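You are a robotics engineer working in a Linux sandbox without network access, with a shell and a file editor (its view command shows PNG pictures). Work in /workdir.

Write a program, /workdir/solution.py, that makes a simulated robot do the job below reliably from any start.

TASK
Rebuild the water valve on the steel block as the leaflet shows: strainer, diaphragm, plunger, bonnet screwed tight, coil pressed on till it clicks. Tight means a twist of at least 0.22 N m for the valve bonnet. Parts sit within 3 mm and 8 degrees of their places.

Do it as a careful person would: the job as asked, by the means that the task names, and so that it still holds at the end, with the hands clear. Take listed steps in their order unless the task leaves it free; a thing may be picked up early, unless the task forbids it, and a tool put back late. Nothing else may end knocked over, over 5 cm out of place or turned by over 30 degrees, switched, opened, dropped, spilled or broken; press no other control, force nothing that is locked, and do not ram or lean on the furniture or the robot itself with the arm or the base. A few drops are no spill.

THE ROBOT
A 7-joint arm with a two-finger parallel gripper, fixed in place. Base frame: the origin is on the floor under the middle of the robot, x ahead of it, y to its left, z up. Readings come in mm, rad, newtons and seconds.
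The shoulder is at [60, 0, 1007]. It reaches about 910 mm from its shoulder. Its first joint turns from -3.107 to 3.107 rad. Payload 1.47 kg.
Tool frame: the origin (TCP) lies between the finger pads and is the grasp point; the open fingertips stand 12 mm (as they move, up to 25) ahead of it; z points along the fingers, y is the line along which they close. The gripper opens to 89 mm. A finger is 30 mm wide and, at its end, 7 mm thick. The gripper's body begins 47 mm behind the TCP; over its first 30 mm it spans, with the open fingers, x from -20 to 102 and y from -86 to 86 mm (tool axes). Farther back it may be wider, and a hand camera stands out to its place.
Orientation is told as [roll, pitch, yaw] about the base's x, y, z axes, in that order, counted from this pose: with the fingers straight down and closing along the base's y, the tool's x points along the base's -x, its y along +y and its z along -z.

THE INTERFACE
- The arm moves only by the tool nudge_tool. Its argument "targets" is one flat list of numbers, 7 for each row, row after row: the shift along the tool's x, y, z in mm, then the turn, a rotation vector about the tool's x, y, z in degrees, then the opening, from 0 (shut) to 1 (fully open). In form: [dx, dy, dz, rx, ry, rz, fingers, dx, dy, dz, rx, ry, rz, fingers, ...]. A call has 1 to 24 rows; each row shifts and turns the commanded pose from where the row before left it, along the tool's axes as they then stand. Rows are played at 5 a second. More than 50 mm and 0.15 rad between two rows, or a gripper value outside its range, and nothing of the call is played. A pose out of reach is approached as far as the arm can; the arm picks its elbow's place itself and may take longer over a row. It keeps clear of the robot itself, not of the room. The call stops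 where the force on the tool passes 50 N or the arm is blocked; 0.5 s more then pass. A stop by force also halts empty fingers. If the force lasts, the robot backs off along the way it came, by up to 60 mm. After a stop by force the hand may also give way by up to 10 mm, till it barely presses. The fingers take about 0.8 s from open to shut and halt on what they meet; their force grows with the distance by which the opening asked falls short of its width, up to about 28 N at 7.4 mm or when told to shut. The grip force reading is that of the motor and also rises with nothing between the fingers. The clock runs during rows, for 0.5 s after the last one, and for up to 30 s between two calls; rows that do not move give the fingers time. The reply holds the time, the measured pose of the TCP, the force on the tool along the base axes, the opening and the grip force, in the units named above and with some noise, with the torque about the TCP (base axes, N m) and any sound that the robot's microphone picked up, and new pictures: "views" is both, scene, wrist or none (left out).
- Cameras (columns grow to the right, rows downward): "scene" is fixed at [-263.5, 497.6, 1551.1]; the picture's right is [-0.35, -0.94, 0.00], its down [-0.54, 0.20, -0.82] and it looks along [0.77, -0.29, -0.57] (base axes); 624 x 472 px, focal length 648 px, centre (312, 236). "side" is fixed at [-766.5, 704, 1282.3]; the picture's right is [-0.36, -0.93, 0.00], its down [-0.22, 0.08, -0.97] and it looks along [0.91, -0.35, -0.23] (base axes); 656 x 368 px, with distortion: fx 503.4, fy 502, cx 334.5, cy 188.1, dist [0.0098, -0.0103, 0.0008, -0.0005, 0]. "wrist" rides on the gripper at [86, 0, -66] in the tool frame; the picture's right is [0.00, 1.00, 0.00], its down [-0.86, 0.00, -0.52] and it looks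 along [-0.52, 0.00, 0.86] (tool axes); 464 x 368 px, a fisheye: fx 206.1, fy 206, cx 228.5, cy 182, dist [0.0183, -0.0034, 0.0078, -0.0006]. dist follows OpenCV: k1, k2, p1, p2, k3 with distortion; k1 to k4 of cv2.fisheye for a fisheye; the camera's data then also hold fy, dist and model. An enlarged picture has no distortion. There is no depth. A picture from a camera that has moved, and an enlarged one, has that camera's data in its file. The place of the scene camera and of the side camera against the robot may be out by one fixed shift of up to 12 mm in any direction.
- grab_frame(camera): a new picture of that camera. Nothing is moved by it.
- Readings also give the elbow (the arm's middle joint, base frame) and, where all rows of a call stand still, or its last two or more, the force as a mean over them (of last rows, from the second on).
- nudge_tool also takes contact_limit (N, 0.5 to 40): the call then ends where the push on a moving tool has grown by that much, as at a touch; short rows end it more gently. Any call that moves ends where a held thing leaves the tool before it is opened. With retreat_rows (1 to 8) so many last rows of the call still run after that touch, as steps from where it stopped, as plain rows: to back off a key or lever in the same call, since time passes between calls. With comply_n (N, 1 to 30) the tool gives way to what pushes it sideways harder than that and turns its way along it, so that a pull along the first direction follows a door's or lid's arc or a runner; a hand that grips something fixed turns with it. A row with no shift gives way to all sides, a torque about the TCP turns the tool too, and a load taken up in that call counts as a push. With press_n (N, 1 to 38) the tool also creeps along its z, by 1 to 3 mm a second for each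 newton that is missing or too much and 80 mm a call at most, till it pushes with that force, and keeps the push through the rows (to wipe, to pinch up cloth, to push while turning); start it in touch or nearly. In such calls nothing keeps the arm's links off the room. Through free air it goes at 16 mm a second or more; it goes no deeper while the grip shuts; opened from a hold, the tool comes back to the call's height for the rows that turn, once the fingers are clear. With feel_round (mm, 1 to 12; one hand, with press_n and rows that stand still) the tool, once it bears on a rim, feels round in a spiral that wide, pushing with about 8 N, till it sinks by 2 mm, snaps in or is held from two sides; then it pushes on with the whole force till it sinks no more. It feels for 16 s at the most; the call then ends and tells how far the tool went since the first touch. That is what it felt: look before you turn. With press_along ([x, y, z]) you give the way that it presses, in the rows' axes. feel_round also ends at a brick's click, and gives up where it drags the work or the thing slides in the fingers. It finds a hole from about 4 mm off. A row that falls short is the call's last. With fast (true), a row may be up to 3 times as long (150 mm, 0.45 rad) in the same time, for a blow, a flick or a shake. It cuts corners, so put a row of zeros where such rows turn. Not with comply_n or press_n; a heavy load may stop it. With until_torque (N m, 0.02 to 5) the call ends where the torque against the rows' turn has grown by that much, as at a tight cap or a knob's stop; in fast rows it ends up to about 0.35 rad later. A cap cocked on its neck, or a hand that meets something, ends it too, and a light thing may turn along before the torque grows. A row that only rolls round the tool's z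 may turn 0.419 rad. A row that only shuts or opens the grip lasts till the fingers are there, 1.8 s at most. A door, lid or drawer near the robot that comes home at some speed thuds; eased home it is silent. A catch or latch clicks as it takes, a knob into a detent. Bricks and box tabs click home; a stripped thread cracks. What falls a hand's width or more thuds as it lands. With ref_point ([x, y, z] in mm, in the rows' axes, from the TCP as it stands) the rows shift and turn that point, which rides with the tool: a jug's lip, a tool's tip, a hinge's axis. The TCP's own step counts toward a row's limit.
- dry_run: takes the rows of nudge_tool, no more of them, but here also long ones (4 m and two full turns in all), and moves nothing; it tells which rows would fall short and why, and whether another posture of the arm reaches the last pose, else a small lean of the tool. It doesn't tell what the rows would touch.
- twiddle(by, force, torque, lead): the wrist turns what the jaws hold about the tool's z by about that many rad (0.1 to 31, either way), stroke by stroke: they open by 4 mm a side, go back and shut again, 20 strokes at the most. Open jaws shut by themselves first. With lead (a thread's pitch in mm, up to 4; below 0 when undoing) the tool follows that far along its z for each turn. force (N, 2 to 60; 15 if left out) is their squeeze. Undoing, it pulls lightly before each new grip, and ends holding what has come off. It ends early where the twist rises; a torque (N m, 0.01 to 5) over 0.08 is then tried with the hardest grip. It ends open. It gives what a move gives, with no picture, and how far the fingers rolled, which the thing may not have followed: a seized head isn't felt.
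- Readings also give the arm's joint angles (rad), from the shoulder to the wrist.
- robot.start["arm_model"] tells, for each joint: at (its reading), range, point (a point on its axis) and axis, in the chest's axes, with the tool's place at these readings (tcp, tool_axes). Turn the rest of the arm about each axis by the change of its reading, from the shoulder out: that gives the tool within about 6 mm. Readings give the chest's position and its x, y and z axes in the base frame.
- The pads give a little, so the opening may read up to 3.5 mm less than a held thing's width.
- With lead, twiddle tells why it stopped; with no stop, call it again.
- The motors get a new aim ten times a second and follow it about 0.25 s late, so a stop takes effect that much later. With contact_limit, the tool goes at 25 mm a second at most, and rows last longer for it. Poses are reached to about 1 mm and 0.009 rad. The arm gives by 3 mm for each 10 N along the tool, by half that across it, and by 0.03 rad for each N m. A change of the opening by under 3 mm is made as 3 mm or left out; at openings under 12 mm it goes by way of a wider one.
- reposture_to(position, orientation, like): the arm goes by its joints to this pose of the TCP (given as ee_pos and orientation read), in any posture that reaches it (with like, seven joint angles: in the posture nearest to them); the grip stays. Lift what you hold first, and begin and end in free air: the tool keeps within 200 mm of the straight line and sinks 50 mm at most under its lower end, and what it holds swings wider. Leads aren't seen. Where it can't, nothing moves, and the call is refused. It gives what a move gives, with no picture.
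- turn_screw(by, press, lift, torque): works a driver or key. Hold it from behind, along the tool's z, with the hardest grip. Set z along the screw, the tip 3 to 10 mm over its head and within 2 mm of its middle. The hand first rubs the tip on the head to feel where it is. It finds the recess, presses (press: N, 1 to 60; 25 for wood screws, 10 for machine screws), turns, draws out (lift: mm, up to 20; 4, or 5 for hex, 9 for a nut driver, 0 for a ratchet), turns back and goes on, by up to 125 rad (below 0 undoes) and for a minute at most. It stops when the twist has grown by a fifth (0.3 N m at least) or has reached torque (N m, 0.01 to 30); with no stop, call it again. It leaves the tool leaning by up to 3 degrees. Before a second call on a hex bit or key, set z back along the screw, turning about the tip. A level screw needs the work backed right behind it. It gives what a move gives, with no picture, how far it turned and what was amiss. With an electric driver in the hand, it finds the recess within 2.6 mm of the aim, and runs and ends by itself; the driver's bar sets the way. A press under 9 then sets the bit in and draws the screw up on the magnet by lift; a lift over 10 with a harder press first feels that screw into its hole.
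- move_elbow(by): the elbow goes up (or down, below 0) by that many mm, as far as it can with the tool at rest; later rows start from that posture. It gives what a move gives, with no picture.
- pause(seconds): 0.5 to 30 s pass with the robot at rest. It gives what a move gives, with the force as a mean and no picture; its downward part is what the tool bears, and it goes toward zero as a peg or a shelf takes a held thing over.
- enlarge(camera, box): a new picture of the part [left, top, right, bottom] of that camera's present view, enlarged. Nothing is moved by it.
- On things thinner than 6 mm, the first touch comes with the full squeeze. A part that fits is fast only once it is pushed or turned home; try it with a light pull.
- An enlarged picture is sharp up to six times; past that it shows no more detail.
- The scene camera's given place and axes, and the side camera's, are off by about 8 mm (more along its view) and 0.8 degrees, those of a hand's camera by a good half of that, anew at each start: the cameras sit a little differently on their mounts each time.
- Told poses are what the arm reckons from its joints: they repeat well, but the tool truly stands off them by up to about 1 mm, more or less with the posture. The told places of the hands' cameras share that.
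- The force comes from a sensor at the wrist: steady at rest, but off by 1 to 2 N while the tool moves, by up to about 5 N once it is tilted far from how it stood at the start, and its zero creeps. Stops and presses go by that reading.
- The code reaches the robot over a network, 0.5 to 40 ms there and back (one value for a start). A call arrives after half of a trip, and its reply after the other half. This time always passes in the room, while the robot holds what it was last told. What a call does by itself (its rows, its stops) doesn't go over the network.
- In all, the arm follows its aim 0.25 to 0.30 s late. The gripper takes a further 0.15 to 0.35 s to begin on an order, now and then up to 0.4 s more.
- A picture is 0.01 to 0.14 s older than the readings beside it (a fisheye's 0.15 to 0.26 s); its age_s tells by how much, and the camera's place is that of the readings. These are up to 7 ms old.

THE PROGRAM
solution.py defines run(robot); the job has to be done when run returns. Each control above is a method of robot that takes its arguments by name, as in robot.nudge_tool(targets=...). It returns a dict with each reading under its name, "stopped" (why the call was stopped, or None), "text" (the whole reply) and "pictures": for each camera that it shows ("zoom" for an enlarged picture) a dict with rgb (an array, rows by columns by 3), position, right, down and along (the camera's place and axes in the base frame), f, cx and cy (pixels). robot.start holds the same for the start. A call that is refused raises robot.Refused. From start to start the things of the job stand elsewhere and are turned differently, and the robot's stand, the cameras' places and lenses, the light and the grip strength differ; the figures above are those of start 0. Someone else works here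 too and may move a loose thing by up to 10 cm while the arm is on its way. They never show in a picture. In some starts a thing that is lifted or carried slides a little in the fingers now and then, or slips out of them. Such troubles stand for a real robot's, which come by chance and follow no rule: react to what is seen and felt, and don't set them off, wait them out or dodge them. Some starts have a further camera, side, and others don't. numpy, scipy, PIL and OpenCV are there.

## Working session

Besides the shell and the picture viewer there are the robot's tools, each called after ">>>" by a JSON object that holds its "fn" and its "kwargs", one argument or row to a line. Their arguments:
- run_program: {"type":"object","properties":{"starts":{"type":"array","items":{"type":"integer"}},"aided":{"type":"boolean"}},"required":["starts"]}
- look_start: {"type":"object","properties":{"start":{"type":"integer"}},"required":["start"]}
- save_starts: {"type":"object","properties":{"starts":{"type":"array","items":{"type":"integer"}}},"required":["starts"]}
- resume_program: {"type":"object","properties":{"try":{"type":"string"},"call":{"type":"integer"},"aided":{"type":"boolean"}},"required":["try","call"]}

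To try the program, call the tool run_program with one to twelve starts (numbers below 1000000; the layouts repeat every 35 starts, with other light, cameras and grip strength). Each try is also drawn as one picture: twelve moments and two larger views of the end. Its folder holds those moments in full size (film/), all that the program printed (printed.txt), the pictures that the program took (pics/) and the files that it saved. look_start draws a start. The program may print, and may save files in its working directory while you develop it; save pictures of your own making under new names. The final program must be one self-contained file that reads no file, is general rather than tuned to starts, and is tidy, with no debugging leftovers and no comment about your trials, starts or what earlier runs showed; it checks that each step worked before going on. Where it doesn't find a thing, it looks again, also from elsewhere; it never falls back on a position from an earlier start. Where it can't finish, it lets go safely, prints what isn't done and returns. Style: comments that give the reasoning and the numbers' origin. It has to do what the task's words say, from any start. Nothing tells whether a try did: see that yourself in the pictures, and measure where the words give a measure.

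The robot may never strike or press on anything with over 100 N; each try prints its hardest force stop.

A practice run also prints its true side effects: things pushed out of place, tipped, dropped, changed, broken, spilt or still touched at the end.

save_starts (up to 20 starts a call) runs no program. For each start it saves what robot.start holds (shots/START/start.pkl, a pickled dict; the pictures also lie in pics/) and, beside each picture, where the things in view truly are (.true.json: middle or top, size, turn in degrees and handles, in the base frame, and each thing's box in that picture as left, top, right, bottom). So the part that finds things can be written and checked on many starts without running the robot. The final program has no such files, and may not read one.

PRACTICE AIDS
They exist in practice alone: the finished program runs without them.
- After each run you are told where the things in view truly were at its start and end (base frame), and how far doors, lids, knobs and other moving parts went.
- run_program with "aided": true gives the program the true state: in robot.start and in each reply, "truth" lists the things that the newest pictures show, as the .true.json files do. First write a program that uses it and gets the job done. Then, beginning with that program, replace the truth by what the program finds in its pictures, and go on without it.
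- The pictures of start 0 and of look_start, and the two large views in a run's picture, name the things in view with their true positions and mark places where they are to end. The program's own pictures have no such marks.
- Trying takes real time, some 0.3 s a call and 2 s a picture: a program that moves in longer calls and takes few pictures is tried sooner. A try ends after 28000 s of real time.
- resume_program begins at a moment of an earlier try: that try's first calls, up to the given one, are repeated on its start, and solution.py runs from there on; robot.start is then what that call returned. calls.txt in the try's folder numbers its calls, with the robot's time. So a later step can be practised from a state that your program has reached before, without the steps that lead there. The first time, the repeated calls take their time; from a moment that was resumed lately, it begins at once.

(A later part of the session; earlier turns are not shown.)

```bash
cd /workdir; ls; wc -l src/*; cat build.sh; tail -60 runs/034_start95/dbg.txt
```

```text
build.sh
dev
pics
runs
shots
solution.py
src
start0
tab.py
v
   218 src/1_geometry.py
   154 src/2_models.py
   298 src/3_vision.py
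   174 src/4_arm.py
   291 src/5_bench.py
   269 src/6_finder.py
   346 src/7_hands.py
   280 src/8_job.py
  2030 total
#!/bin/bash
cd /workdir; python3 - "$@" <<'P'
import glob,sys
fs=sorted(glob.glob('src/[1-9]_*.py'))
if 'dbg' in sys.argv: fs+=['dev/tail.py','dev/tail2.py']
open('solution.py','w').write('\n\n\n'.join(open(f).read().strip('\n') for f in fs)+'\n')
P
python3 -c "import solution" 
  [507s pic 38 cpu 0.1] track_body 0.79 [311.35 561.19 749.3 ] y73.3 t0.0
  [507s pic 39 cpu 0.4] seated bonnet True [0.87, 0.85, 0.61] [ 0.12 -0.22 -0.35] y-1.3 t0.2 err [ 0.31 -0.51 -1.05] y72.0/92.0 t0.2/0
  [507s pic 39 cpu 0.3] arc bonnet 41
  [521s pic 40 cpu 0.0] track_body 0.87 [311.55 560.91 749.3 ] y73.4 t0.0
  [521s pic 41 cpu 0.1] read_bonnet bonnet z 51.51 ribs -0.5 sh 0.84 TRUE [317.0, 581.0, 829.0] y92.0 t0 body y74.0
  [527s pic 42 cpu 0.0] track_body 0.82 [311.45 560.96 749.3 ] y73.4 t0.0
  [527s pic 43 cpu 0.1] read_bonnet bonnet z 51.25 ribs 1.2 sh 0.87 TRUE [317.0, 581.0, 829.0] y92.0 t0 body y74.0
  [549s pic 44 cpu 0.0] track_body 0.82 [311.48 560.87 749.3 ] y73.3 t0.0
  [549s pic 45 cpu 0.1] read_bonnet bonnet z 49.77 ribs 1.5 sh 0.77 TRUE [317.0, 581.0, 827.0] y161.0 t0 body y74.0
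  [571s pic 46 cpu 0.0] track_body 0.84 [311.25 560.98 749.3 ] y73.4 t0.0
  [571s pic 47 cpu 0.1] read_bonnet bonnet z 47.30 ribs 7.6 sh 0.83 TRUE [317.0, 581.0, 825.0] y-129.0 t0 body y74.0
  [594s pic 48 cpu 0.0] track_body 0.81 [311.24 561.04 749.3 ] y73.4 t0.0
  [594s pic 49 cpu 0.1] read_bonnet bonnet z 45.42 ribs 8.0 sh 0.78 TRUE [317.0, 581.0, 823.0] y-59.0 t0 body y74.0
  [608s pic 50 cpu 0.0] track_body 0.83 [311.3  560.88 749.3 ] y73.4 t0.0
  [608s pic 51 cpu 0.1] read_bonnet bonnet z 44.22 ribs -1.9 sh 0.81 TRUE [317.0, 581.0, 822.0] y144.0 t0 body y74.0
      [620] nudge_tool stopped: stopped in row 20: the torque grew by the amount asked; the commanded  F=[0.3, 2.7, 0.4] T=[0.02, 0.03, -0.06]
      bears False [ 0.   -0.03  0.  ] 0.0
  [641s pic 52 cpu 0.0] track_body 0.80 [311.07 561.06 749.3 ] y73.4 t0.0
  [641s pic 53 cpu 0.1] read_bonnet bonnet z 43.85 ribs -0.3 sh 0.84 TRUE [317.0, 581.0, 822.0] y36.0 t0 body y74.0
      [646] nudge_tool stopped: stopped in row 10: the torque grew by the amount asked; the commanded  F=[-1.6, -0.6, -0.1] T=[-0.07, -0.07, -0.44]
      bears True [0.3  0.   0.43] 0.01
      move: gap [ 0.02 -0.2  -0.3 ] [-0.   -0.11 -0.71] q [ 0.87  0.74  0.39  1.44 -0.31  1.02 -2.44] dq [-0.01 -0.    0.01  0.   -0.01 -0.   -0.01]
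  [654s pic 54 cpu 0.0] track_body 0.83 [311.96 560.85 749.3 ] y72.6 t0.0
  [654s pic 55 cpu 0.1] read_bonnet bonnet z 43.89 ribs -2.6 sh 0.79 TRUE [318.0, 580.0, 822.0] y34.0 t0 body y73.0
      [659] nudge_tool stopped: stopped in row 12: the torque grew by the amount asked; the commanded  F=[0.8, 0.7, 0.1] T=[0.08, -0.08, -0.06]
      bears True [ 0.   -0.1   0.37] 0.01
  [677s pic 56 cpu 0.0] track_body 0.84 [311.61 560.63 749.3 ] y72.6 t0.0
  [677s pic 57 cpu 0.1] read_bonnet bonnet z 43.77 ribs 5.6 sh 0.82 TRUE [318.0, 580.0, 822.0] y-10.0 t0 body y73.0
      [680] nudge_tool stopped: stopped in row 3: the torque grew by the amount asked; the commanded p F=[0.9, 0.1, 0.1] T=[-0.09, -0.03, -0.04]
      bears True [ 0.1  -0.19  0.64] 0.01
  [684s pic 58 cpu 0.0] track_body 0.79 [311.91 560.68 749.3 ] y72.6 t0.0
  [684s pic 59 cpu 0.1] read_bonnet bonnet z 43.66 ribs 5.5 sh 0.87 TRUE [318.0, 580.0, 822.0] y-10.0 t0 body y73.0
  [690s pic 60 cpu 0.2] survey coil 
  [701s pic 61 cpu 0.6] measure coil 0.89 err [ 0.24 -0.66 -0.42] y-121.7/-121.0 t0.1/0
  [709s pic 63 cpu 0.7] measure coil 0.87 err [ 0.47 -0.42 -0.1 ] y-121.9/-121.0 t0.2/0
    stance coil 0.92 rise -0.2 lean 0.1 err [ 0.33 -0.53 -0.26] y-121.6/-121.0 t0.1/0
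  [716s pic 63 cpu 1.6] take coil w32.0 tilt 0 q7 1.32
  [716s pic 63 cpu 2.0] fetch coil 
  [716s pic 64 cpu 0.3] see_in_hand [0.85, 0.85, 0.85] w32.0 in_hand [ 0.47 -0.2  33.64] sl0.5 seat [-295.09 -114.22  -42.34] err [ 0.33 -0.59 -0.27] y-121.4/-121.0 t0.6/0 TH[ 3.   -0.55 19.39]
  [727s pic 65 cpu 0.3] see_in_hand [0.89, 0.88, 0.88] w32.0 in_hand [ 0.14  0.23 33.52] sl0.3 seat [ 0.57 -0.07 39.38] err [ 0.31  0.17 -0.51] y72.9/73.0 t0.2/0 TH[ 3.47 -0.06 19.03]
  [727s pic 66 cpu 0.1] track_body 0.86 [311.68 560.16 749.3 ] y72.7 t0.0
      [732] nudge_tool stopped: stopped in row 22: the force on the tool changed by as much as was ask F=[-0.2, 0.6, 0.2] T=[-0.04, -0.04, 0.01]
  [736s pic 66 cpu 1.0] insert coil tilt 0 q7 -1.40
  [740s pic 67 cpu 0.0] track_body 0.78 [311.5  560.47 749.3 ] y72.6 t0.0
  [744s pic 69 cpu 0.0] track_body 0.78 [311.59 560.57 749.3 ] y72.7 t0.0
  [744s pic 70 cpu 1.1] seated coil True [0.9, 0.9, 0.9, 0.9, 0.82] [-0.03 -0.35 -0.17] y0.4 t0.2 err [ 0.03 -0.56 -1.06] y73.0/73.0 t0.2/0
  [750s pic 71 cpu 0.0] track_body 0.90 [312.17 559.93 749.3 ] y72.7 t0.0
      [753] nudge_tool stopped: stopped in row 12: the force on the tool changed by as much as was ask F=[-0.3, -0.1, 0.8] T=[-0.02, -0.03, 0.01]
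      [758] nudge_tool stopped: stopped in row 21: the force on the tool changed by as much as was ask F=[0.0, -0.8, 2.5] T=[-0.05, 0.01, 0.03]
      [758] HEARD snap
  [760s pic 71 cpu 0.1] press_home coil 
      move: gap [-0.41 -1.71  0.82] [-0.17  0.29  0.12] q [ 0.87  0.32  0.2   1.83 -0.07  1.   -1.14] dq [-0.01 -0.01  0.01  0.01  0.   -0.01  0.  ]
  [763s pic 72 cpu 0.0] track_body 0.80 [311.97 560.39 749.3 ] y72.6 t0.0
  [769s pic 74 cpu 0.1] track_body 0.73 [311.63 560.46 749.3 ] y72.7 t0.0
  [769s pic 75 cpu 0.6] seated strainer True [0.87, 0.88, 0.91, 0.89] [0.88 0.3  0.57] y0.4 t0.9 err [0.24 0.12 0.17] y73.1/-107.0 t0.9/0
  [774s pic 76 cpu 0.1] track_body 0.67 [311.53 560.45 749.3 ] y72.5 t0.0
  [776s pic 78 cpu 0.1] track_body 0.76 [311.83 560.6  749.3 ] y72.6 t0.0
  [776s pic 79 cpu 1.2] seated coil True [0.87, 0.88, 0.59, 0.87, 0.79] [ 0.36 -0.03 -1.11] y0.2 t0.2 err [ 0.11 -0.05 -1.31] y72.7/73.0 t0.2/0
The valve is rebuilt.
real 715.2043280601501 robot 780.8
```

```bash
cd /workdir; cat src/1_*.py src/2_*.py
```

```text
"""Rebuilds the water valve: strainer, diaphragm, plunger, bonnet and coil.

Every thing is a small model made of tubes and boxes. It is found by searching
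pictures for the model's edges and measured by fitting those edges. The same
models keep the hand and the arm clear of everything that is not being handled.

Lengths are in mm, angles in rad, forces in N. A pose is a 4 x 4 matrix, in the
base frame unless its name says otherwise.
"""
from contextlib import suppress
from functools import partial
from itertools import chain, product

import cv2
import numpy as np
from numpy.linalg import inv, norm
from scipy.spatial import cKDTree
from scipy.spatial.transform import Rotation

DEG = np.pi / 180
UP = np.array([0.0, 0.0, 1.0])
FINGERS_DOWN = np.diag([-1.0, 1.0, -1.0])  # the tool's axes at orientation zero


class GiveUp(Exception):
    """The job cannot be finished; the message says why."""


class Upset(Exception):
    """A step went wrong in a way that a fresh look and another go may mend."""


# ---------------------------------------------------------------- poses

def turn(x=0.0, y=0.0, z=0.0):
    """The pose that turns by the rotation vector (x, y, z)."""
    pose = np.eye(4)
    pose[:3, :3] = cv2.Rodrigues(np.array([x, y, z], float))[0]
    return pose


def shift(x=0.0, y=0.0, z=0.0):
    pose = np.eye(4)
    pose[:3, 3] = x, y, z
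    return pose


def pose_of(position, axes=np.eye(3)):
    pose = shift(*position)
    pose[:3, :3] = axes
    return pose


def nudged(six):
    """The pose made of a shift (first three) and a rotation vector (last three)."""
    return shift(*six[:3]) @ turn(*six[3:])


def rotvec(pose):
    return Rotation.from_matrix(pose[:3, :3]).as_rotvec()


def carry(pose, points):
    return points @ pose[:3, :3].T + pose[:3, 3]


def unit(vectors):
    return vectors / np.maximum(norm(vectors, axis=-1, keepdims=True), 1e-9)


def midway(values):
    return (values.min() + values.max()) / 2


def wrap(angle, period=2 * np.pi):
    return (angle + period / 2) % period - period / 2


def heading(vector):
    return np.arctan2(vector[1], vector[0])


def tilt_of(pose):
    """How far the pose's z axis stands from upright."""
    return np.arccos(np.clip(pose[2, 2], -1, 1))


def circle(count):
    return np.arange(count) * 2 * np.pi / count


def grid(reach, step):
    """Level offsets on a square grid that covers +-reach."""
    ticks = np.arange(-reach + step / 2, reach, step)
    return np.array([(x, y, 0.0) for x in ticks for y in ticks])


# ---------------------------------------------------------------- solids

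SKIN = 0.25  # a line of sight that grazes a solid by less than this still passes


def slab_span(start, way, low, high):
    """The stretch of start + t * way that lies between low and high."""
    way = np.where(np.abs(way) < 1e-9, 1e-9, way)
    a, b = (low - start) / way, (high - start) / way
    return np.minimum(a, b), np.maximum(a, b)


class Box:
    def __init__(self, xs, ys, zs):
        self.low, self.high = np.sort(np.array([xs, ys, zs], float), axis=1).T

    def hides(self, points, ways):
        first, last = slab_span(points, ways, self.low + SKIN, self.high - SKIN)
        return np.maximum(first.max(1), 0) < np.minimum(last.min(1), 1)

    def distance(self, points):
        out = np.maximum(self.low - points, points - self.high)
        return norm(np.maximum(out, 0), axis=-1) + np.minimum(out.max(-1), 0)

    def surface(self, step):
        ticks = [np.linspace(a, b, int((b - a) / step) + 2) for a, b in zip(self.low, self.high)]
        points = np.stack(np.meshgrid(*ticks), -1).reshape(-1, 3)
        return points[self.distance(points) > -1e-6]


class Tube:
    """An upright cylinder about (x, 0), hollow if it has a bore."""

    def __init__(self, radius, zs, bore=0.0, x=0.0):
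        self.radius, self.zs, self.bore, self.axis = radius, zs, bore, np.array([x, 0.0])

    def span_within(self, radius, points, ways):
        off, ways = points[:, :2] - self.axis, ways[:, :2]
        square = (ways ** 2).sum(1) + 1e-9
        nearest = -(off * ways).sum(1) / square
        half = np.sqrt(np.maximum(nearest ** 2 - ((off ** 2).sum(1) - radius ** 2) / square, 0))
        return nearest - half, nearest + half

    def hides(self, points, ways):
        first, last = slab_span(points[:, 2], ways[:, 2], self.zs[0] + SKIN, self.zs[1] - SKIN)
        enters, leaves = self.span_within(self.radius - SKIN, points, ways)
        first, last = np.maximum(np.maximum(first, enters), 0), np.minimum(np.minimum(last, leaves), 1)
        if not self.bore:
            return first < last
        enters, leaves = self.span_within(self.bore + SKIN, points, ways)
        return (first < last) & ((first < enters) | (last > leaves))

    def distance(self, points):
        aside = norm(points[..., :2] - self.axis, axis=-1) - self.radius
        along = np.maximum(self.zs[0] - points[..., 2], points[..., 2] - self.zs[1])
        return np.hypot(np.maximum(aside, 0), np.maximum(along, 0)) + np.minimum(np.maximum(aside, along), 0)

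    def surface(self, step):
        heights = np.linspace(*self.zs, int((self.zs[1] - self.zs[0]) / step) + 2)
        return np.vstack([ring(self.radius, z, self.axis[0], step)[:, :3] for z in heights])


# An edge is a table of samples: three columns for a point, three for the edge's direction there.

def ring(radius, z, x=0.0, step=2.0):
    angles = circle(max(16, int(2 * np.pi * radius / step)))
    cos, sin = np.cos(angles), np.sin(angles)
    return np.c_[x + radius * cos, radius * sin, z + 0 * cos, -sin, cos, 0 * cos]


def line(a, b, step=2.0):
    a, b = np.array(a, float), np.array(b, float)
    count = max(2, int(norm(b - a) / step))
    along = (np.arange(count) + 1.0) / (count + 1)  # corners are left out: they have no direction
    return np.c_[a + along[:, None] * (b - a), np.tile(unit(b - a), (count, 1))]


def rectangle(xs, ys, z, step=2.0):
    corners = [(xs[0], ys[0], z), (xs[1], ys[0], z), (xs[1], ys[1], z), (xs[0], ys[1], z)]
    return np.vstack([line(corners[i - 1], corners[i], step) for i in range(4)])


def box_edges(xs, ys, zs):
    posts = [line((x, y, zs[0]), (x, y, zs[1])) for x in xs for y in ys]
    return np.vstack(posts + [rectangle(xs, ys, z) for z in zs])


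class Thing:
    """Solids and their visible edges, in the thing's own frame, and where it is (None: not known)."""

    def __init__(self, name, solids, edges=(), walls=(), pose=None):
        self.name, self.solids, self.walls, self.pose = name, solids, walls, pose
        self.edges = np.vstack([np.zeros((0, 6)), *edges])
        self.squeeze = 1.0  # a soft thing is narrower along its y while it is held

    def hides(self, points, eye, pose=None):
        back = inv(self.pose if pose is None else pose)
        points = carry(back, points)
        ways = carry(back, eye) - points
        return np.any([solid.hides(points, ways) for solid in self.solids], axis=0)

    def distance(self, points):
        points = carry(inv(self.pose), points)
        return np.min([solid.distance(points) for solid in self.solids], axis=0)

    def outline(self, pose, eye, others=()):
        """The edge samples that show from eye, with the two sides of each round wall."""
        own_eye = carry(inv(pose), eye)
        edges = [self.edges]
        for radius, low, high in self.walls:
            spread = np.arccos(min(1.0, radius / max(norm(own_eye[:2]), 1e-6)))
            for angle in heading(own_eye) + spread, heading(own_eye) - spread:
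                x, y = radius * np.cos(angle), radius * np.sin(angle)
                edges.append(line((x, y, low), (x, y, high)))
        edges = np.vstack(edges)
        edges = edges[~self.hides(carry(pose, edges[:, :3]), eye, pose)] * np.tile([1, self.squeeze, 1], 2)
        for other in others:
            edges = edges[~other.hides(carry(pose, edges[:, :3]), eye)]
        return edges


# ---------------------------------------------------------------- the things
# Sizes are the parts' own, measured in close pictures to about 0.2 mm.

INLET_X, CHAMBER_X = -42.0, 20.0
BOARD_SIZE, BOARD_FLOOR, BOARD_RIM = (200.0, 140.0), 8.0, 14.0


def valve_body():
    """Origin under the middle of the steel block, x towards the outlet, the label at -y."""
    solids = [Box((-85, 85), (-55, 55), (0, 13)), Box((-56, 56), (-28, 28), (13, 15.7)),
              Box((INLET_X, CHAMBER_X), (-10, 10), (15, 36)), Box((CHAMBER_X, 66), (-6, 6), (24, 36)),
              Tube(18, (15, 44), x=CHAMBER_X), Tube(18, (44, 53), 14.3, CHAMBER_X),
              Tube(13, (15, 42), x=INLET_X), Tube(13, (42, 55), 9.5, INLET_X)]
    edges = [rectangle((-85, 85), (-55, 55), 12.8, 6), rectangle((-42, 42), (-48, -34), 14.2, 4),
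             rectangle((-55.9, 55.9), (-27.9, 27.9), 15.7, 5),
             ring(18, 53.2, CHAMBER_X), ring(14.3, 52.7, CHAMBER_X), ring(3.9, 44, CHAMBER_X),
             ring(13, 56, INLET_X), ring(9.5, 54.75, INLET_X), ring(5.9, 42.1, INLET_X)]
    return Thing("valve body", solids, edges)


def parts_board():
    """A tray with a ring-shaped socket on its floor. The ring's edges tell which way round it lies."""
    xs, ys = [(-side / 2, side / 2) for side in BOARD_SIZE]
    rims = [Box((x, x - 4 * np.sign(x)), ys, (0, BOARD_RIM)) for x in xs]
    rims += [Box(xs, (y, y - 4 * np.sign(y)), (0, BOARD_RIM)) for y in ys]
    socket = Box((51.5, 69.5), (-42.5, -24.5), (0, 15))
    edges = [ring(radius, 15, step=1.5) + (60.5, -33.5, 0, 0, 0, 0) for radius in (6, 9)]
    return Thing("board", [Box(xs, ys, (0, BOARD_FLOOR)), *rims, socket], edges)


class Part(Thing):
    """A valve part. Its origin is the middle of its base and z is its axis.

    seat     its origin in the body's frame when it has been put in
    mouth    the height in that frame at which its base can first meet the valve
    rim      the lowest height in that frame at which its base can be caught on a rim
    grip     from above: (width held, fingertips' height over the base, place on the pads along tool x)
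    waists   from the side: (width held, from, to along the axis)
    tips     the angles from upright, in degrees, at which it can also come to rest
    rights   the lean, in degrees, from which it safely rocks upright: well short of its tipping point
    key      the edges that show its turn about z, and repeat the turn after which it looks the same
    soft     whether it flattens in the grip (to a little over half its width) and springs back
    alike    whether its two ends look nearly alike, although only one way up is right
    """

    def __init__(self, name, solids, edges, walls, seat, mouth, rim, grip, waists, tips, rights,
                 colour=None, key=(), repeat=0.0, soft=False, alike=False):
        super().__init__(name, solids, [*edges, *key], walls)
        self.seat, self.mouth, self.rim, self.grip, self.waists = shift(*seat), mouth, rim, grip, waists
        self.tips, self.rights, self.colour, self.soft, self.alike = tips, rights * DEG, colour, soft, alike
        self.key, self.repeat = Thing("key", solids, key), repeat
        self.skin = np.vstack([solid.surface(4.0) for solid in solids])
        self.height = self.skin[:, 2].max()
        self.size = norm(self.skin - self.height / 2 * UP, axis=1).max()
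        self.mirages = []  # places where it seemed to be, but a closer look said no

    def middle(self, pose=None):
        return carry(self.pose if pose is None else pose, self.height / 2 * UP)

    def doubt_at(self, pose):
        """What is taken off a find's share for each time that the part was wrongly seen there."""
        return 0.1 * sum(norm(self.middle(pose) - place) < 10 for place in self.mirages)

    def ways_up(self, pose):
        """The pose, and the same turned end for end if the part could be mistaken for that."""
        return [pose] + [pose @ shift(z=self.height) @ turn(y=np.pi)] * self.alike

    def spins(self, degrees):
        return [turn(z=spin) for spin in np.arange(0, self.repeat or 1e-3, degrees * DEG)]

    def resting(self, pose):
        """The pose moved so that the part's middle is over the origin and it touches the ground there."""
        return shift(*-self.middle(pose)[:2], -carry(pose, self.skin)[:, 2].min()) @ pose

    def stances(self, tip):
        """The ways to rest on level ground with the axis tipped by so many degrees."""
        lying = 0 < tip < 180
        poses = [self.resting(turn(z=yaw) @ turn(y=tip * DEG) @ spin)
                 for yaw in circle(24 if lying else 1) for spin in self.spins(60 if lying else 20)]
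        lowest = min(self.middle(pose)[2] for pose in poses)
        return [pose for pose in poses if self.middle(pose)[2] < lowest + 1]  # it does not balance on its key


def valve_parts():
    """In the leaflet's order. Tab along the body, terminal away from the label: both are yaw 0."""
    tab = (-7.4, 7.4), (-1.95, 1.95), (12.9, 26.4)
    terminal = (-8.9, 8.9), (13, 21.9), (8.1, 23.8)
    pins = [Box((x - 0.4, x + 0.4), (21.9, 28), (13.5, 18.4)) for x in (-5, 5)]
    pin_edges = [line((x, *a), (x, *b), 2.5) for x in (-5.4, -4.6, 4.6, 5.4)
                 for a, b in (((22, 13.5), (28, 13.5)), ((28, 13.5), (28, 18.4)), ((28, 18.4), (22, 18.4)))]
    strainer = Part(
        "strainer", [Tube(9.1, (0, 12.9)), Box(*tab)],
        [ring(9.1, z) for z in (1.15, 2.8, 10.7, 12.9)], [(9.1, 1, 12.9)],
        seat=(INLET_X, 0, 42), mouth=56, rim=51, grip=(3.9, 16.5, 5), waists=[(18.2, 1, 12.9)],
        tips=(90,), rights=24, colour="blue", key=[box_edges(*tab)], repeat=np.pi)
    diaphragm = Part(
        "diaphragm", [Tube(14, (0, 3.2)), Tube(8, (3, 12.5)), Tube(8, (12.5, 19.5), 5.6)],
        [ring(14, 3), ring(8, 4.1), ring(8, 20.1), ring(5.55, 18.9)], [(8, 4.1, 20)],
        seat=(CHAMBER_X, 0, 44), mouth=54, rim=51, grip=(16, 12.5, 4), waists=[(16, 4, 20), (28, 0, 3.2)],
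        tips=(110, 180), rights=48, colour="black", soft=True)
    plunger = Part(
        "plunger", [Tube(5, (1.2, 26.8)), Tube(3.8, (0, 28))],
        [ring(5, z, step=1.5) for z in (1.2, 13.2, 14.8, 26.8)] + [ring(3.8, z) for z in (0, 28)], [(5, 1.2, 26.8)],
        seat=(CHAMBER_X, 0, 57), mouth=64, rim=63, grip=(10, 13, 5), waists=[(10, 1, 26.8)],
        tips=(90,), rights=10)
    bonnet = Part(
        "bonnet", [Tube(22.7, (0, 19), 19), Tube(22.7, (12, 19)), Tube(13, (19, 23)), Tube(7.5, (23, 54.5)),
                   Tube(5.9, (54, 56))],
        [ring(23, 0.3), ring(23, 19.1), ring(13, 23.1), ring(13, 20.1), ring(7.5, 23.1), ring(7.5, 54.5),
         ring(5.9, 56)], [(23, 0.5, 19), (7.5, 23, 54.5)],
        seat=(CHAMBER_X, 0, 51), mouth=86, rim=54, grip=(46, 8, 0), waists=[(15, 24, 54.5)],
        tips=(90, 113), rights=20)
    coil = Part(
        "coil", [Tube(16, (0.8, 27.2), 9.5), Tube(15.2, (0, 2), 9.5), Tube(15.2, (1.5, 28), 8), Box(*terminal), *pins],
        [ring(16, z) for z in (0.85, 2.85, 25.15, 27.15)] + [ring(9.5, 0), ring(8, 1.5), ring(8, 28)], [(16, 1, 27)],
        seat=(CHAMBER_X, 0, 67.8), mouth=100, rim=75, grip=(32, 9, 0), waists=[(32, 1, 27)],
        tips=(90, 180), rights=28, colour="red", key=[box_edges(*terminal), *pin_edges], repeat=2 * np.pi, alike=True)
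    return [strainer, diaphragm, plunger, bonnet, coil]


FULL_OPENING = 88.7
EMPTY = 1.2  # shut fingers with nothing between them read less than this
PAD_HALF = 15.0
CAMERA_AT = np.array([86.0, 0.0, -66.0])


def fingertip(opening):
    """How far the tips stand ahead of the TCP: 55 mm links carry them, 12 mm open and 25 mm shut."""
    return np.sqrt(55 ** 2 - (opening / 2 - 8.9) ** 2) - 30


def finger_boxes(opening):
    """Each finger's pad, its backing, and the link that rises outward from it."""
    boxes, tip = [], fingertip(opening)
    for side in -1, 1:
        for half, inner, outer, front, back in ((PAD_HALF, 0, 7, 0, 40), (8, 7, 13.5, 9, 50),
                                                (14, 0, 22, 40, 75), (6, 20, 36, 48, 95), (6, 36, 51, 57, 100)):
            ys = side * (opening / 2 + inner), side * (opening / 2 + outer)
            boxes.append(Box((-half, half), ys, (tip - back, tip - front)))
    return boxes


# The gripper's body and flange, the box on its back, the camera and the camera's strut.
HAND_BOXES = [Box((-26, 26), (-52, 52), (-85, -47)), Box((-38, 38), (-53, 53), (-200, -85)),
              Box((-56, -30), (-17, 17), (-120, -83)), Box((74, 108), (-13, 13), (-99, -66)),
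              Box((38, 76), (-7, 7), (-128, -90))]
HAND_SKIN = np.vstack([box.surface(22.0) for box in HAND_BOXES])


def hand_skin(opening):
    return np.vstack([HAND_SKIN] + [box.surface(7.0 if i % 5 < 2 else 14.0)
                                    for i, box in enumerate(finger_boxes(opening))])
```

```bash
cd /workdir; cat src/3_*.py src/4_*.py
```

```text
# ---------------------------------------------------------------- pictures

EDGE_BINS = 8


class View:
    """A picture with its camera.

    mend is the hand camera's mounting error, shared by all its views and filled in by the
    calibration; fingers are what stood in the way when the picture was taken.
    """

    def __init__(self, picture, mend=np.eye(4), fingers=None):
        self.rgb, self.mend, self.fingers = picture["rgb"], mend, [fingers] if fingers else []
        u, _, vt = np.linalg.svd(np.array([picture["right"], picture["down"], picture["along"]], float).T)
        self.told = pose_of(picture["position"], u @ vt)
        self.focal = np.array([picture["f"], picture.get("fy", picture["f"])])
        self.centre = np.array([picture["cx"], picture["cy"]]) - 0.5  # told from the pixel's corner
        self.fisheye = np.array(picture["dist"]) if picture.get("model") == "fisheye" else None
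        self.size = np.array(self.rgb.shape[1::-1])
        smooth = cv2.GaussianBlur(self.rgb.astype(np.float32), (0, 0), 0.8)
        self.slopes = [cv2.Sobel(smooth, -1, dx, 1 - dx, scale=1 / 8) for dx in (1, 0)]
        self.steepness = np.sqrt((self.slopes[0] ** 2 + self.slopes[1] ** 2).sum(2))
        self.grain = max(float(np.percentile(self.steepness, 35)), 0.6)  # most of a picture is blank

    @property
    def camera(self):
        return self.told @ self.mend

    @property
    def eye(self):
        return self.camera[:3, 3]

    def bend(self, angle):
        return 1 + np.polyval(np.r_[self.fisheye[::-1], 0], angle ** 2)

    def project(self, points, camera=None):
        seen = carry(inv(self.camera if camera is None else camera), points)
        if self.fisheye is None:
            return seen[..., :2] / np.maximum(seen[..., 2:], 1.0) * self.focal + self.centre
        aside = norm(seen[..., :2], axis=-1, keepdims=True) + 1e-9
        angle = np.arctan2(aside, seen[..., 2:])
        return seen[..., :2] / aside * angle * self.bend(angle) * self.focal + self.centre

    def rays(self, pixels):
        flat = (np.asarray(pixels, float) - self.centre) / self.focal
        aside = norm(flat, axis=-1, keepdims=True) + 1e-9
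        angle = np.arctan(aside) if self.fisheye is None else aside / self.bend(aside / self.bend(aside))
        return np.concatenate([flat / aside * np.sin(angle), np.cos(angle)], -1) @ self.camera[:3, :3].T

    def on_level(self, pixels, height):
        rays = self.rays(pixels)
        return self.eye + rays * (height - self.eye[2]) / np.minimum(rays[..., 2:], -0.05)

    def inside(self, pixels, margin=3):
        return ((pixels >= margin) & (pixels < self.size - 1 - margin)).all(-1)

    def scale(self, point):
        """Pixels to the mm around a point."""
        pixels = self.project(np.array([point, point + self.camera[:3, 0]]))
        return norm(pixels[1] - pixels[0])

    def traced(self, thing, pose, others=()):
        """A thing's visible edge points (own frame), their pixels, and the edges' normals there."""
        edges = thing.outline(pose, self.eye, [*others, *self.fingers])
        pixels = self.project(carry(pose, edges[:, :3]))
        along = unit(self.project(carry(pose, edges[:, :3] + 0.1 * edges[:, 3:])) - pixels)
        return edges[:, :3], pixels, along[:, ::-1] * (1, -1)

    def slope(self, pixels, ways):
        """The colour's steepness at rows of pixels, each row along its own way."""
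        pixels = pixels.astype(np.float32)
        gx, gy = [cv2.remap(s, pixels, None, cv2.INTER_CUBIC) for s in self.slopes]
        return norm(gx * ways[:, None, :1] + gy * ways[:, None, 1:], axis=2)

    def edge_maps(self, slack):
        """For each of EDGE_BINS directions: how well an edge of it shows within slack pixels, 0 to 1.

        Part of the mean over all directions is taken off, or clutter would match everything.
        """
        strength = np.minimum(self.steepness / (8 * self.grain), 1) * (self.steepness > 2.5 * self.grain)
        kernel = cv2.getStructuringElement(cv2.MORPH_ELLIPSE, (2 * int(slack) + 1,) * 2)
        maps = []
        for angle in circle(EDGE_BINS) / 2:
            share = norm(self.slopes[0] * np.cos(angle) + self.slopes[1] * np.sin(angle), axis=2)
            share /= self.steepness + 1e-6
            maps.append(cv2.dilate((strength * share ** 8).astype(np.float32), kernel))
        maps = np.array([cv2.GaussianBlur(m, (0, 0), 0.3 + slack / 3) for m in maps])
        return maps - 0.5 * maps.mean(0)

    def colour(self, name):
        """Where the picture has this colour, once its bright greys (the table) are made white."""
        rgb = cv2.GaussianBlur(self.rgb.astype(np.float32), (0, 0), 0.7) + 4
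        light = rgb.mean(2)
        greys = (np.ptp(rgb, axis=2) < 0.3 * light) & (light > 30)
        bright = greys & (light >= np.percentile(light[greys], 70)) if greys.any() else light > 0
        r, g, b = np.moveaxis(rgb / np.median(rgb[bright], axis=0), 2, 0)
        return {"wood": (b < 0.68 * r) & (g > 0.5 * r) & (g < 0.88 * r) & (b < 0.9 * g) & (r > 0.2),
                "red": (g < 0.48 * r) & (b < 0.52 * r) & (r > 0.2),
                "blue": (r < 0.55 * b) & (g < 0.85 * b) & (b > 0.25),
                "black": np.maximum(np.maximum(r, g), b) < 0.33}[name]


def search(view, thing, stances, cells, reach, step, others=(), plane=np.eye(3)):
    """Tries a thing at every grid point within reach of each cell, in each stance.

    The grid is level, or spanned by the first two rows of plane. Returns (score, pose) for the
    best try of each cell, the best first. What shows of the thing is worked out once a cell,
    as it hardly changes within one.
    """
    if not len(cells):
        return []
    maps = view.edge_maps(max(1.0, 0.6 * step * view.scale(np.mean(cells, axis=0))))
    offsets, found = grid(reach, step) @ plane, []
    for cell in cells:
        tries = []
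        for stance in stances:
            pose = shift(*cell) @ stance
            points, _, normals = view.traced(thing, pose, others)
            if len(points) < 20:
                continue
            some = np.linspace(0, len(points) - 1, min(len(points), 90)).astype(int)
            bins = np.round(np.arctan2(normals[some, 1], normals[some, 0]) * EDGE_BINS / np.pi).astype(int)
            pixels = view.project(carry(pose, points[some]) + offsets[:, None])
            u, v = np.moveaxis(np.clip(np.round(pixels), 0, view.size - 1).astype(int), 2, 0)
            scores = (maps[bins % EDGE_BINS, v, u] * view.inside(pixels)).mean(1)
            tries.append((scores.max(), shift(*offsets[scores.argmax()]) @ pose))
        found += sorted(tries, key=lambda entry: -entry[0])[:1]
    return sorted(found, key=lambda entry: -entry[0])


class Match:
    """The picture's edges that lie nearest to a thing's, within reach pixels."""

    def __init__(self, view, thing, pose, reach, others=()):
        points, pixels, normals = view.traced(thing, pose, others)
        shown = view.inside(pixels)
        self.view, self.points, self.pixels, self.normals = view, points[shown], pixels[shown], normals[shown]
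        self.sought = self.normals
        if not shown.any():
            return
        steps = np.arange(-np.ceil(reach) - 0.5, np.ceil(reach) + 0.6, 0.5)
        probes = self.pixels[:, None] + self.normals[:, None] * steps[:, None]
        across, along = view.slope(probes, self.normals), view.slope(probes, self.normals[:, ::-1] * (1, -1))
        here = across[:, 1:-1]
        peaks = (here > across[:, :-2]) & (here >= across[:, 2:])
        peaks &= (here > 2.5 * view.grain) & (here > 1.8 * along[:, 1:-1])
        worth = peaks * np.sqrt(here) * np.exp(-(steps[1:-1] / reach) ** 2)
        rows, best = np.arange(len(worth)), worth.argmax(1) + 1
        before, top, after = (across[rows, best + k] for k in (-1, 0, 1))
        offsets = steps[best] + 0.25 * (before - after) / np.minimum(before - 2 * top + after, -1e-6)
        hit = worth.max(1) > 0
        self.pixels = (self.pixels + self.normals * offsets[:, None])[hit]
        self.points, self.normals = self.points[hit], self.normals[hit]

    def misses(self, pose, camera_change=np.eye(4)):
        pixels = self.view.project(carry(pose, self.points), self.view.camera @ camera_change)
        return ((pixels - self.pixels) * self.normals).sum(1)


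def evidence(view, thing, pose, others, miss):
    """The count of edge samples found within 0.4 mm, less `miss` for each one that is not.

    Unlike a share, this does not favour a pose that hides its telling edges and so misses nothing.
    """
    match = Match(view, thing, pose, max(1.5, 0.4 * view.scale(pose[:3, 3])), others)
    return len(match.points) - miss * (len(match.sought) - len(match.points))


def adjust(misses, doubt, start, noise):
    """Robust least squares for a few unknowns, each expected within its doubt of zero."""
    values = np.array(start, float)
    for _ in range(4):
        now = misses(values)
        slopes = np.array([misses(values + 1e-3 * d) - now for d in np.diag(doubt)]).T * 1e3
        # Neighbouring edge samples err together, so four of them count as one.
        weights = 0.25 / (noise ** 2 + now ** 2)
        normal = slopes.T @ (slopes * weights[:, None]) + np.eye(len(values))
        values -= doubt * np.linalg.solve(normal, slopes.T @ (weights * now) + values / doubt)
    return values


def fit(views, thing, guess, doubt, reach, others=(), about=None):
    """Fits a thing's edges, which lie within reach mm of the guess.

    doubt tells how far the guess may be out along and round the axes of the frame `about`
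    (the thing's own if left out). Returns the pose and the share of its edges that show there.
    """
    about = guess if about is None else about
    doubt, inner = np.maximum(doubt, 1e-4), inv(about) @ guess
    scales = [view.scale(guess[:3, 3]) for view in views]

    def posed(six):
        return about @ nudged(six) @ inner

    six, fine = np.zeros(6), 0.3 if len(views) == 1 else 0.5  # the arm's error differs from view to view
    for mm in *np.geomspace(reach, fine + 0.05, 5), fine + 0.05:
        reaches = [max(1.5, mm * scale) for scale in scales]
        matches = [Match(view, thing, posed(six), px, others) for view, px in zip(views, reaches)]
        if sum(len(match.points) for match in matches) < 12:
            return guess, 0.0
        six = adjust(lambda v: np.concatenate([m.misses(posed(v)) for m in matches]), doubt, six,
                     max(0.5, np.mean(reaches) / 3))
    # The share is that of the direction in which it is lowest: one long straight edge proves nothing.
    found = np.vstack([m.normals[np.abs(m.misses(posed(six))) < max(0.8, fine * scale)]
                       for m, scale in zip(matches, scales)])
    sought = np.vstack([match.sought for match in matches])
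    shares = np.linalg.eigvals(np.linalg.solve(sought.T @ sought + 2 * np.eye(2), found.T @ found))
    return posed(six), shares.real.min()


def crossing(eyes, points):
    """The point nearest to the lines of sight from each eye through its point."""
    across = [np.eye(3) - np.outer(way, way) for way in unit(np.subtract(points, eyes))]
    return np.linalg.solve(sum(across), sum(a @ eye for a, eye in zip(across, eyes)))


def find_board(view, height=None):
    """The board's pose from its wooden outline, or None. Its known size tells its height if that is not given."""
    wood = cv2.morphologyEx(view.colour("wood").astype(np.uint8), cv2.MORPH_OPEN, np.ones((2, 2)))
    wood = cv2.morphologyEx(wood, cv2.MORPH_CLOSE, np.ones((3, 3)))
    best, least = None, 0.15
    for contour in cv2.findContours(wood, cv2.RETR_EXTERNAL, cv2.CHAIN_APPROX_NONE)[0]:
        pixels = contour[:, 0].astype(float)
        if cv2.contourArea(contour) < 600 or not view.inside(pixels, 1).all():
            continue
        level = view.eye[2] - 500 if height is None else height + BOARD_RIM - 3
        outline = view.on_level(pixels, level)[:, :2].astype(np.float32)
        middle, sides, angle = cv2.minAreaRect(outline)
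        ratios = np.sort(sides)[::-1] / BOARD_SIZE
        top = np.r_[middle, level]
        if height is None:
            top, ratios = view.eye + (top - view.eye) / ratios.mean(), ratios / ratios.mean()
        # A wrong shape, ragged corners and a hollow outline all count against a patch.
        area = sides[0] * sides[1]
        fault = np.abs(ratios - 1).max() + 0.6 * (1 - cv2.contourArea(cv2.convexHull(outline)) / area)
        fault += 0.2 * (1 - cv2.contourArea(outline) / area)
        if fault < least:
            yaw = (angle + 90 * (sides[0] < sides[1])) * DEG
            best, least = shift(*top - (BOARD_RIM - 3) * UP) @ turn(z=yaw), fault
    return best


def patches(view, pixels):
    """The 9 x 9 grey values round each of the rows of pixels, scaled so that a dot product tells likeness."""
    spots = pixels.astype(np.float32)[:, :, None] + grid(4.5, 1)[:, :2].astype(np.float32)
    grey = cv2.remap(view.rgb.mean(2, dtype=np.float32), spots.reshape(len(spots), -1, 2), None, cv2.INTER_LINEAR)
    grey = grey.reshape(spots.shape[:3])
    return unit(grey - grey.mean(2, keepdims=True))


def stereo_points(first, second):
    """Corners of the first view, each placed along its ray where the second view clearly shows it too."""
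    corners = cv2.goodFeaturesToTrack(cv2.cvtColor(first.rgb, cv2.COLOR_RGB2GRAY), 1200, 0.01, 3)
    nearness, points = np.linspace(1 / 2000, 1 / 80, 170), [np.zeros((0, 3))]  # steps of half a pixel
    for here in np.array_split(corners, len(corners) // 100 + 1) if corners is not None else []:
        tries = first.eye + first.rays(here) / nearness[:, None]
        likeness = (patches(first, here) * patches(second, second.project(tries))).sum(2)
        rows, best = np.arange(len(here)), likeness[:, 1:-1].argmax(1) + 1
        before, top, after = (likeness[rows, best + k] for k in (-1, 0, 1))
        rival = np.where(np.abs(np.arange(len(nearness)) - best[:, None]) > 4, likeness, 0).max(1)
        best = best + 0.5 * np.clip((before - after) / np.minimum(before - 2 * top + after, -1e-6), -1, 1)
        depth = 1 / np.interp(best, np.arange(len(nearness)), nearness)
        clear = (top > 0.88) & (1 - rival > 2.5 * (1 - top))
        points.append((first.eye + first.rays(here[:, 0]) * depth[:, None])[clear])
    points = np.vstack(points)
    return points[~np.any([f.hides(points, view.eye) for view in (first, second) for f in view.fingers], axis=0)]


def leaning_sheet(points, table, eye):
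    """The leaflet as a thick slab behind the plane that most of the raised corners share, or None."""
    random, best = np.random.default_rng(0), np.zeros(len(points), bool)
    high = points[:, 2] > table + 75  # lower ones may belong to the valve or its parts
    for _ in range(300 * (high.sum() >= 12)):
        a, b, c = random.choice(points[high], 3, replace=False)
        normal = unit(np.cross(b - a, c - a))
        near = np.abs((points - a) @ normal) < 5
        # Its stand leans it at about 60 degrees.
        if 0.3 < abs(normal[2]) < 0.7 and near.sum() + near[high].sum() > best.sum() + best[high].sum():
            best = near
    if best.sum() < 25 or best[high].sum() < 12:
        return None
    middle = points[best].mean(0)
    normal = np.linalg.svd(points[best] - middle, full_matrices=False)[2][2]
    normal *= np.sign(normal[2])
    level = unit(np.cross(UP, normal))
    slope = np.cross(normal, level)
    pose = pose_of(middle - slope * (middle[2] - table) / slope[2], np.c_[level, slope, normal])
    along = carry(inv(pose), points[best])[:, 0]
    along = along[np.abs(along - np.median(along)) < 400]
    # It is an A3 sheet whose print ends within 20 mm of its edges. An end close to the camera was
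    # seen whole; at a far end the rest of the 420 mm may be hidden. 130 mm behind it take in its stand.
    ends = np.array([along.min(), along.max()])
    seen = np.abs(ends - carry(inv(pose), eye)[0]) < 150
    ends += np.where(seen & ~seen[::-1], 20, max(20, 400 - np.ptp(ends))) * (-1, 1)
    return Thing("leaflet", [Box(ends, (0, 310), (-130, 3))], pose=pose)


# ---------------------------------------------------------------- the arm

LINK_RADIUS = 65.0  # the links show up to 50 mm in the fixed cameras' pictures; the rest is margin


class Joints:
    """The arm's own model, to know beforehand where its joints and links would go."""

    def __init__(self, start):
        model = start["arm_model"]
        self.chest = pose_of(start["chest position"], np.array(start["chest axes"], float).T)
        self.at, self.limits = np.array(model["at"]), np.array(model["range"])
        self.points, self.axes = np.array(model["point"], float), unit(np.array(model["axis"], float))
        self.tool = pose_of(model["tcp"], np.array(model["tool_axes"], float).T)
        self.shoulder = carry(self.chest, self.points[0])
        self.span = norm(self.points[3] - self.points[1]) + norm(self.points[5] - self.points[3])

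    def forward(self, angles):
        pose, points, axes = self.chest, [], []
        for point, axis, change in zip(self.points, self.axes, angles - self.at):
            points.append(carry(pose, point))
            axes.append(pose[:3, :3] @ axis)
            step = turn(*axis * change)
            step[:3, 3] = point - step[:3, :3] @ point
            pose = pose @ step
        return pose @ self.tool, np.array(points), np.array(axes)

    @staticmethod
    def skeleton(tool, points, axes):
        """Points of the elbow, forearm and wrist such that every link stays within LINK_RADIUS of one.

        The forearm runs along joint 5's axis, and at its end bends aside to reach round joint 6.
        """
        forearm = points[5] - np.outer(np.arange(0, 340, 55), axes[4])
        wrist = carry(tool, np.outer([-170, -225, -280], UP))
        return np.vstack([points[3], forearm, wrist, forearm[:2] + 45 * axes[5], forearm[:2] - 45 * axes[5]])

    def solve(self, angles, goal):
        """The angles and the skeleton that give this pose with the least change, or None.

        Straight, the arm is neither exact nor stiff, so the last 3 mm of its span stay unused.
        """
        for _ in range(25):
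            tool, points, axes = self.forward(angles)
            # A turn counts as the way that it makes at 250 mm, the hand's length.
            error = np.r_[goal[:3, 3] - tool[:3, 3], 250 * cv2.Rodrigues(goal[:3, :3] @ tool[:3, :3].T)[0][:, 0]]
            if norm(error) < 1:
                bent = norm(points[5] - points[1]) < self.span - 3
                return (angles, self.skeleton(tool, points, axes)) if bent else None
            slopes = np.c_[np.cross(axes, tool[:3, 3] - points), 250 * axes].T
            change = slopes.T @ np.linalg.solve(slopes @ slopes.T + 25 * np.eye(6), error)
            angles = angles + change * min(1, 0.5 / np.abs(change).max())
        return None

    def allowed(self, angles, spare=0.0):
        """Clear of the joints' ends, and of a straight wrist, through which joints 5 and 7 would spin."""
        within = np.abs(angles - self.limits.mean(1)) < np.ptp(self.limits, axis=1) / 2 - 0.15 - spare
        return within.all() and angles[5] > 0.2 + spare


def split(pose):
    """A tool pose as its yaw and the tilt (a rotation vector in the base's axes) that follows the yaw."""
    z, w = Rotation.from_matrix(pose[:3, :3] @ FINGERS_DOWN).as_quat()[2:]
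    yaw = 2 * np.arctan2(z, w)
    return yaw, rotvec(pose @ inv(tool_pose((0, 0, 0), yaw)))


def tool_pose(position, yaw, tilt=(0, 0, 0)):
    return shift(*position) @ turn(*tilt) @ turn(z=yaw) @ pose_of((0, 0, 0), FINGERS_DOWN)


def between(start, goal, step=35.0, swing=0.14, long_way=False):
    """Poses along the straight line to the goal, at most step mm and swing rad apart."""
    (yaw, tilt), (last_yaw, last_tilt) = split(start), split(goal)
    way, spin = goal[:3, 3] - start[:3, 3], wrap(last_yaw - yaw)
    spin -= 2 * np.pi * np.sign(spin) * long_way
    count = int(max(norm(way) / step, (abs(spin) + norm(last_tilt - tilt)) / swing)) + 1
    return [tool_pose(start[:3, 3] + t * way, yaw + t * spin, tilt + t * (last_tilt - tilt))
            for t in np.arange(1, count + 1) / count]


class Arm:
    """The robot's controls in terms of poses."""

    def __init__(self, robot):
        self.robot, self.joints = robot, Joints(robot.start)
        self.mend, self.heard, self.dropped = np.eye(4), "", False
        self.read(robot.start)
        self.lens = View(robot.start["pictures"]["wrist"])
        self.mount = inv(self.tool) @ self.lens.told
        self.aim, self.opening = self.tool, min(self.width, FULL_OPENING)

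    def read(self, reply):
        axes = Rotation.from_euler("xyz", reply["orientation"]).as_matrix() @ FINGERS_DOWN
        self.tool, self.angles = pose_of(reply["ee_pos"], axes), np.array(reply["joint angles"])
        self.width, self.torque = reply["width"], np.array(reply["ft_torque"])
        self.heard += str(reply.get("heard") or "")
        self.dropped |= "left the tool" in (reply["stopped"] or "")
        return reply["stopped"]

    def play(self, poses, **limits):
        """Goes through the poses. Returns why the arm stopped early, or None."""
        for first in range(0, len(poses), 24):
            rows = []
            for pose in poses[first:first + 24]:
                # The robot rounds each row's shift to 0.1 mm; what that leaves out goes into the next row.
                step = inv(self.aim) @ pose
                shifts, turns = np.round(step[:3, 3], 1), np.round(rotvec(step) / DEG, 2)
                self.aim = self.aim @ nudged([*shifts, *turns * DEG])
                rows += [*shifts, *turns, self.opening / FULL_OPENING]
            stopped = self.read(self.robot.nudge_tool(targets=[float(x) for x in rows], **limits))
            if stopped:
                self.aim = self.tool
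                return stopped
        return None

    def move(self, poses):
        """A move through free air that ends at rest, so that readings and pictures agree."""
        stopped = self.play(poses + poses[-1:] * 2)
        if stopped:
            raise Upset(f"the move was stopped ({stopped})")
        # Rows count from the robot's own aim. Beyond its usual error, that aim is not where ours is.
        gap = inv(self.aim) @ self.tool
        if norm(gap[:3, 3]) > 1.5 or norm(rotvec(gap)) > 0.012:
            self.aim = self.tool

    def feel(self, *goals, force, step=2.0):
        """Creeps through the goals till the push has grown by force. Returns whether it did."""
        poses = [pose for a, b in zip((self.aim, *goals), goals) for pose in between(a, b, step)]
        stopped = self.play(poses, contact_limit=force)
        if stopped and "as much as was asked" not in stopped:
            raise Upset(f"the move was stopped ({stopped})")
        return bool(stopped)

    def raise_elbow(self):
        """Loops of the hand let the elbow drift sideways, and joints 1 and 3 towards their ends."""
        if abs(self.angles[2]) > 0.45 and abs(self.angles[1]) > 0.25:
            with suppress(self.robot.Refused):
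                self.read(self.robot.move_elbow(by=250))
            self.move([self.aim])

    def back_off(self, distance):
        """Draws the hand back along the fingers, as far of the distance as the arm reaches."""
        poses = between(self.aim, self.aim @ shift(z=-distance), 6)
        self.move([self.aim] + [pose for pose in poses if self.joints.solve(self.angles, pose)])

    def corrected(self, goal):
        """The aim that brings the tool, as it now stands off its aim, to the goal."""
        return shift(*self.aim[:3, 3] - self.tool[:3, 3]) @ goal

    def got_to(self, poses):
        """Which pose of a turn the tool has come to."""
        return np.argmin([norm(rotvec(inv(pose) @ self.tool)) for pose in poses])

    def set_opening(self, opening):
        self.opening = float(np.clip(opening, 0, FULL_OPENING))
        self.play([self.aim])

    def view(self, picture):
        return View(picture, self.mend, Thing("fingers", finger_boxes(self.width) + HAND_BOXES[:1], pose=self.tool))

    def look(self):
        return self.view(self.robot.grab_frame(camera="wrist")["pictures"]["wrist"])

    def zoom(self, point, radius):
        """An enlarged picture of what lies within radius of the point."""
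        camera = self.tool @ self.mount @ self.mend
        middle = self.lens.project(np.asarray(point), camera)
        half = np.clip(self.lens.focal[0] * radius / norm(point - camera[:3, 3]), 24, 125)
        middle = np.clip(middle, half, self.lens.size - half)
        box = [int(x) for x in (*middle - half, *middle + half)]
        return self.view(self.robot.enlarge(camera="wrist", box=box)["pictures"]["zoom"])
```

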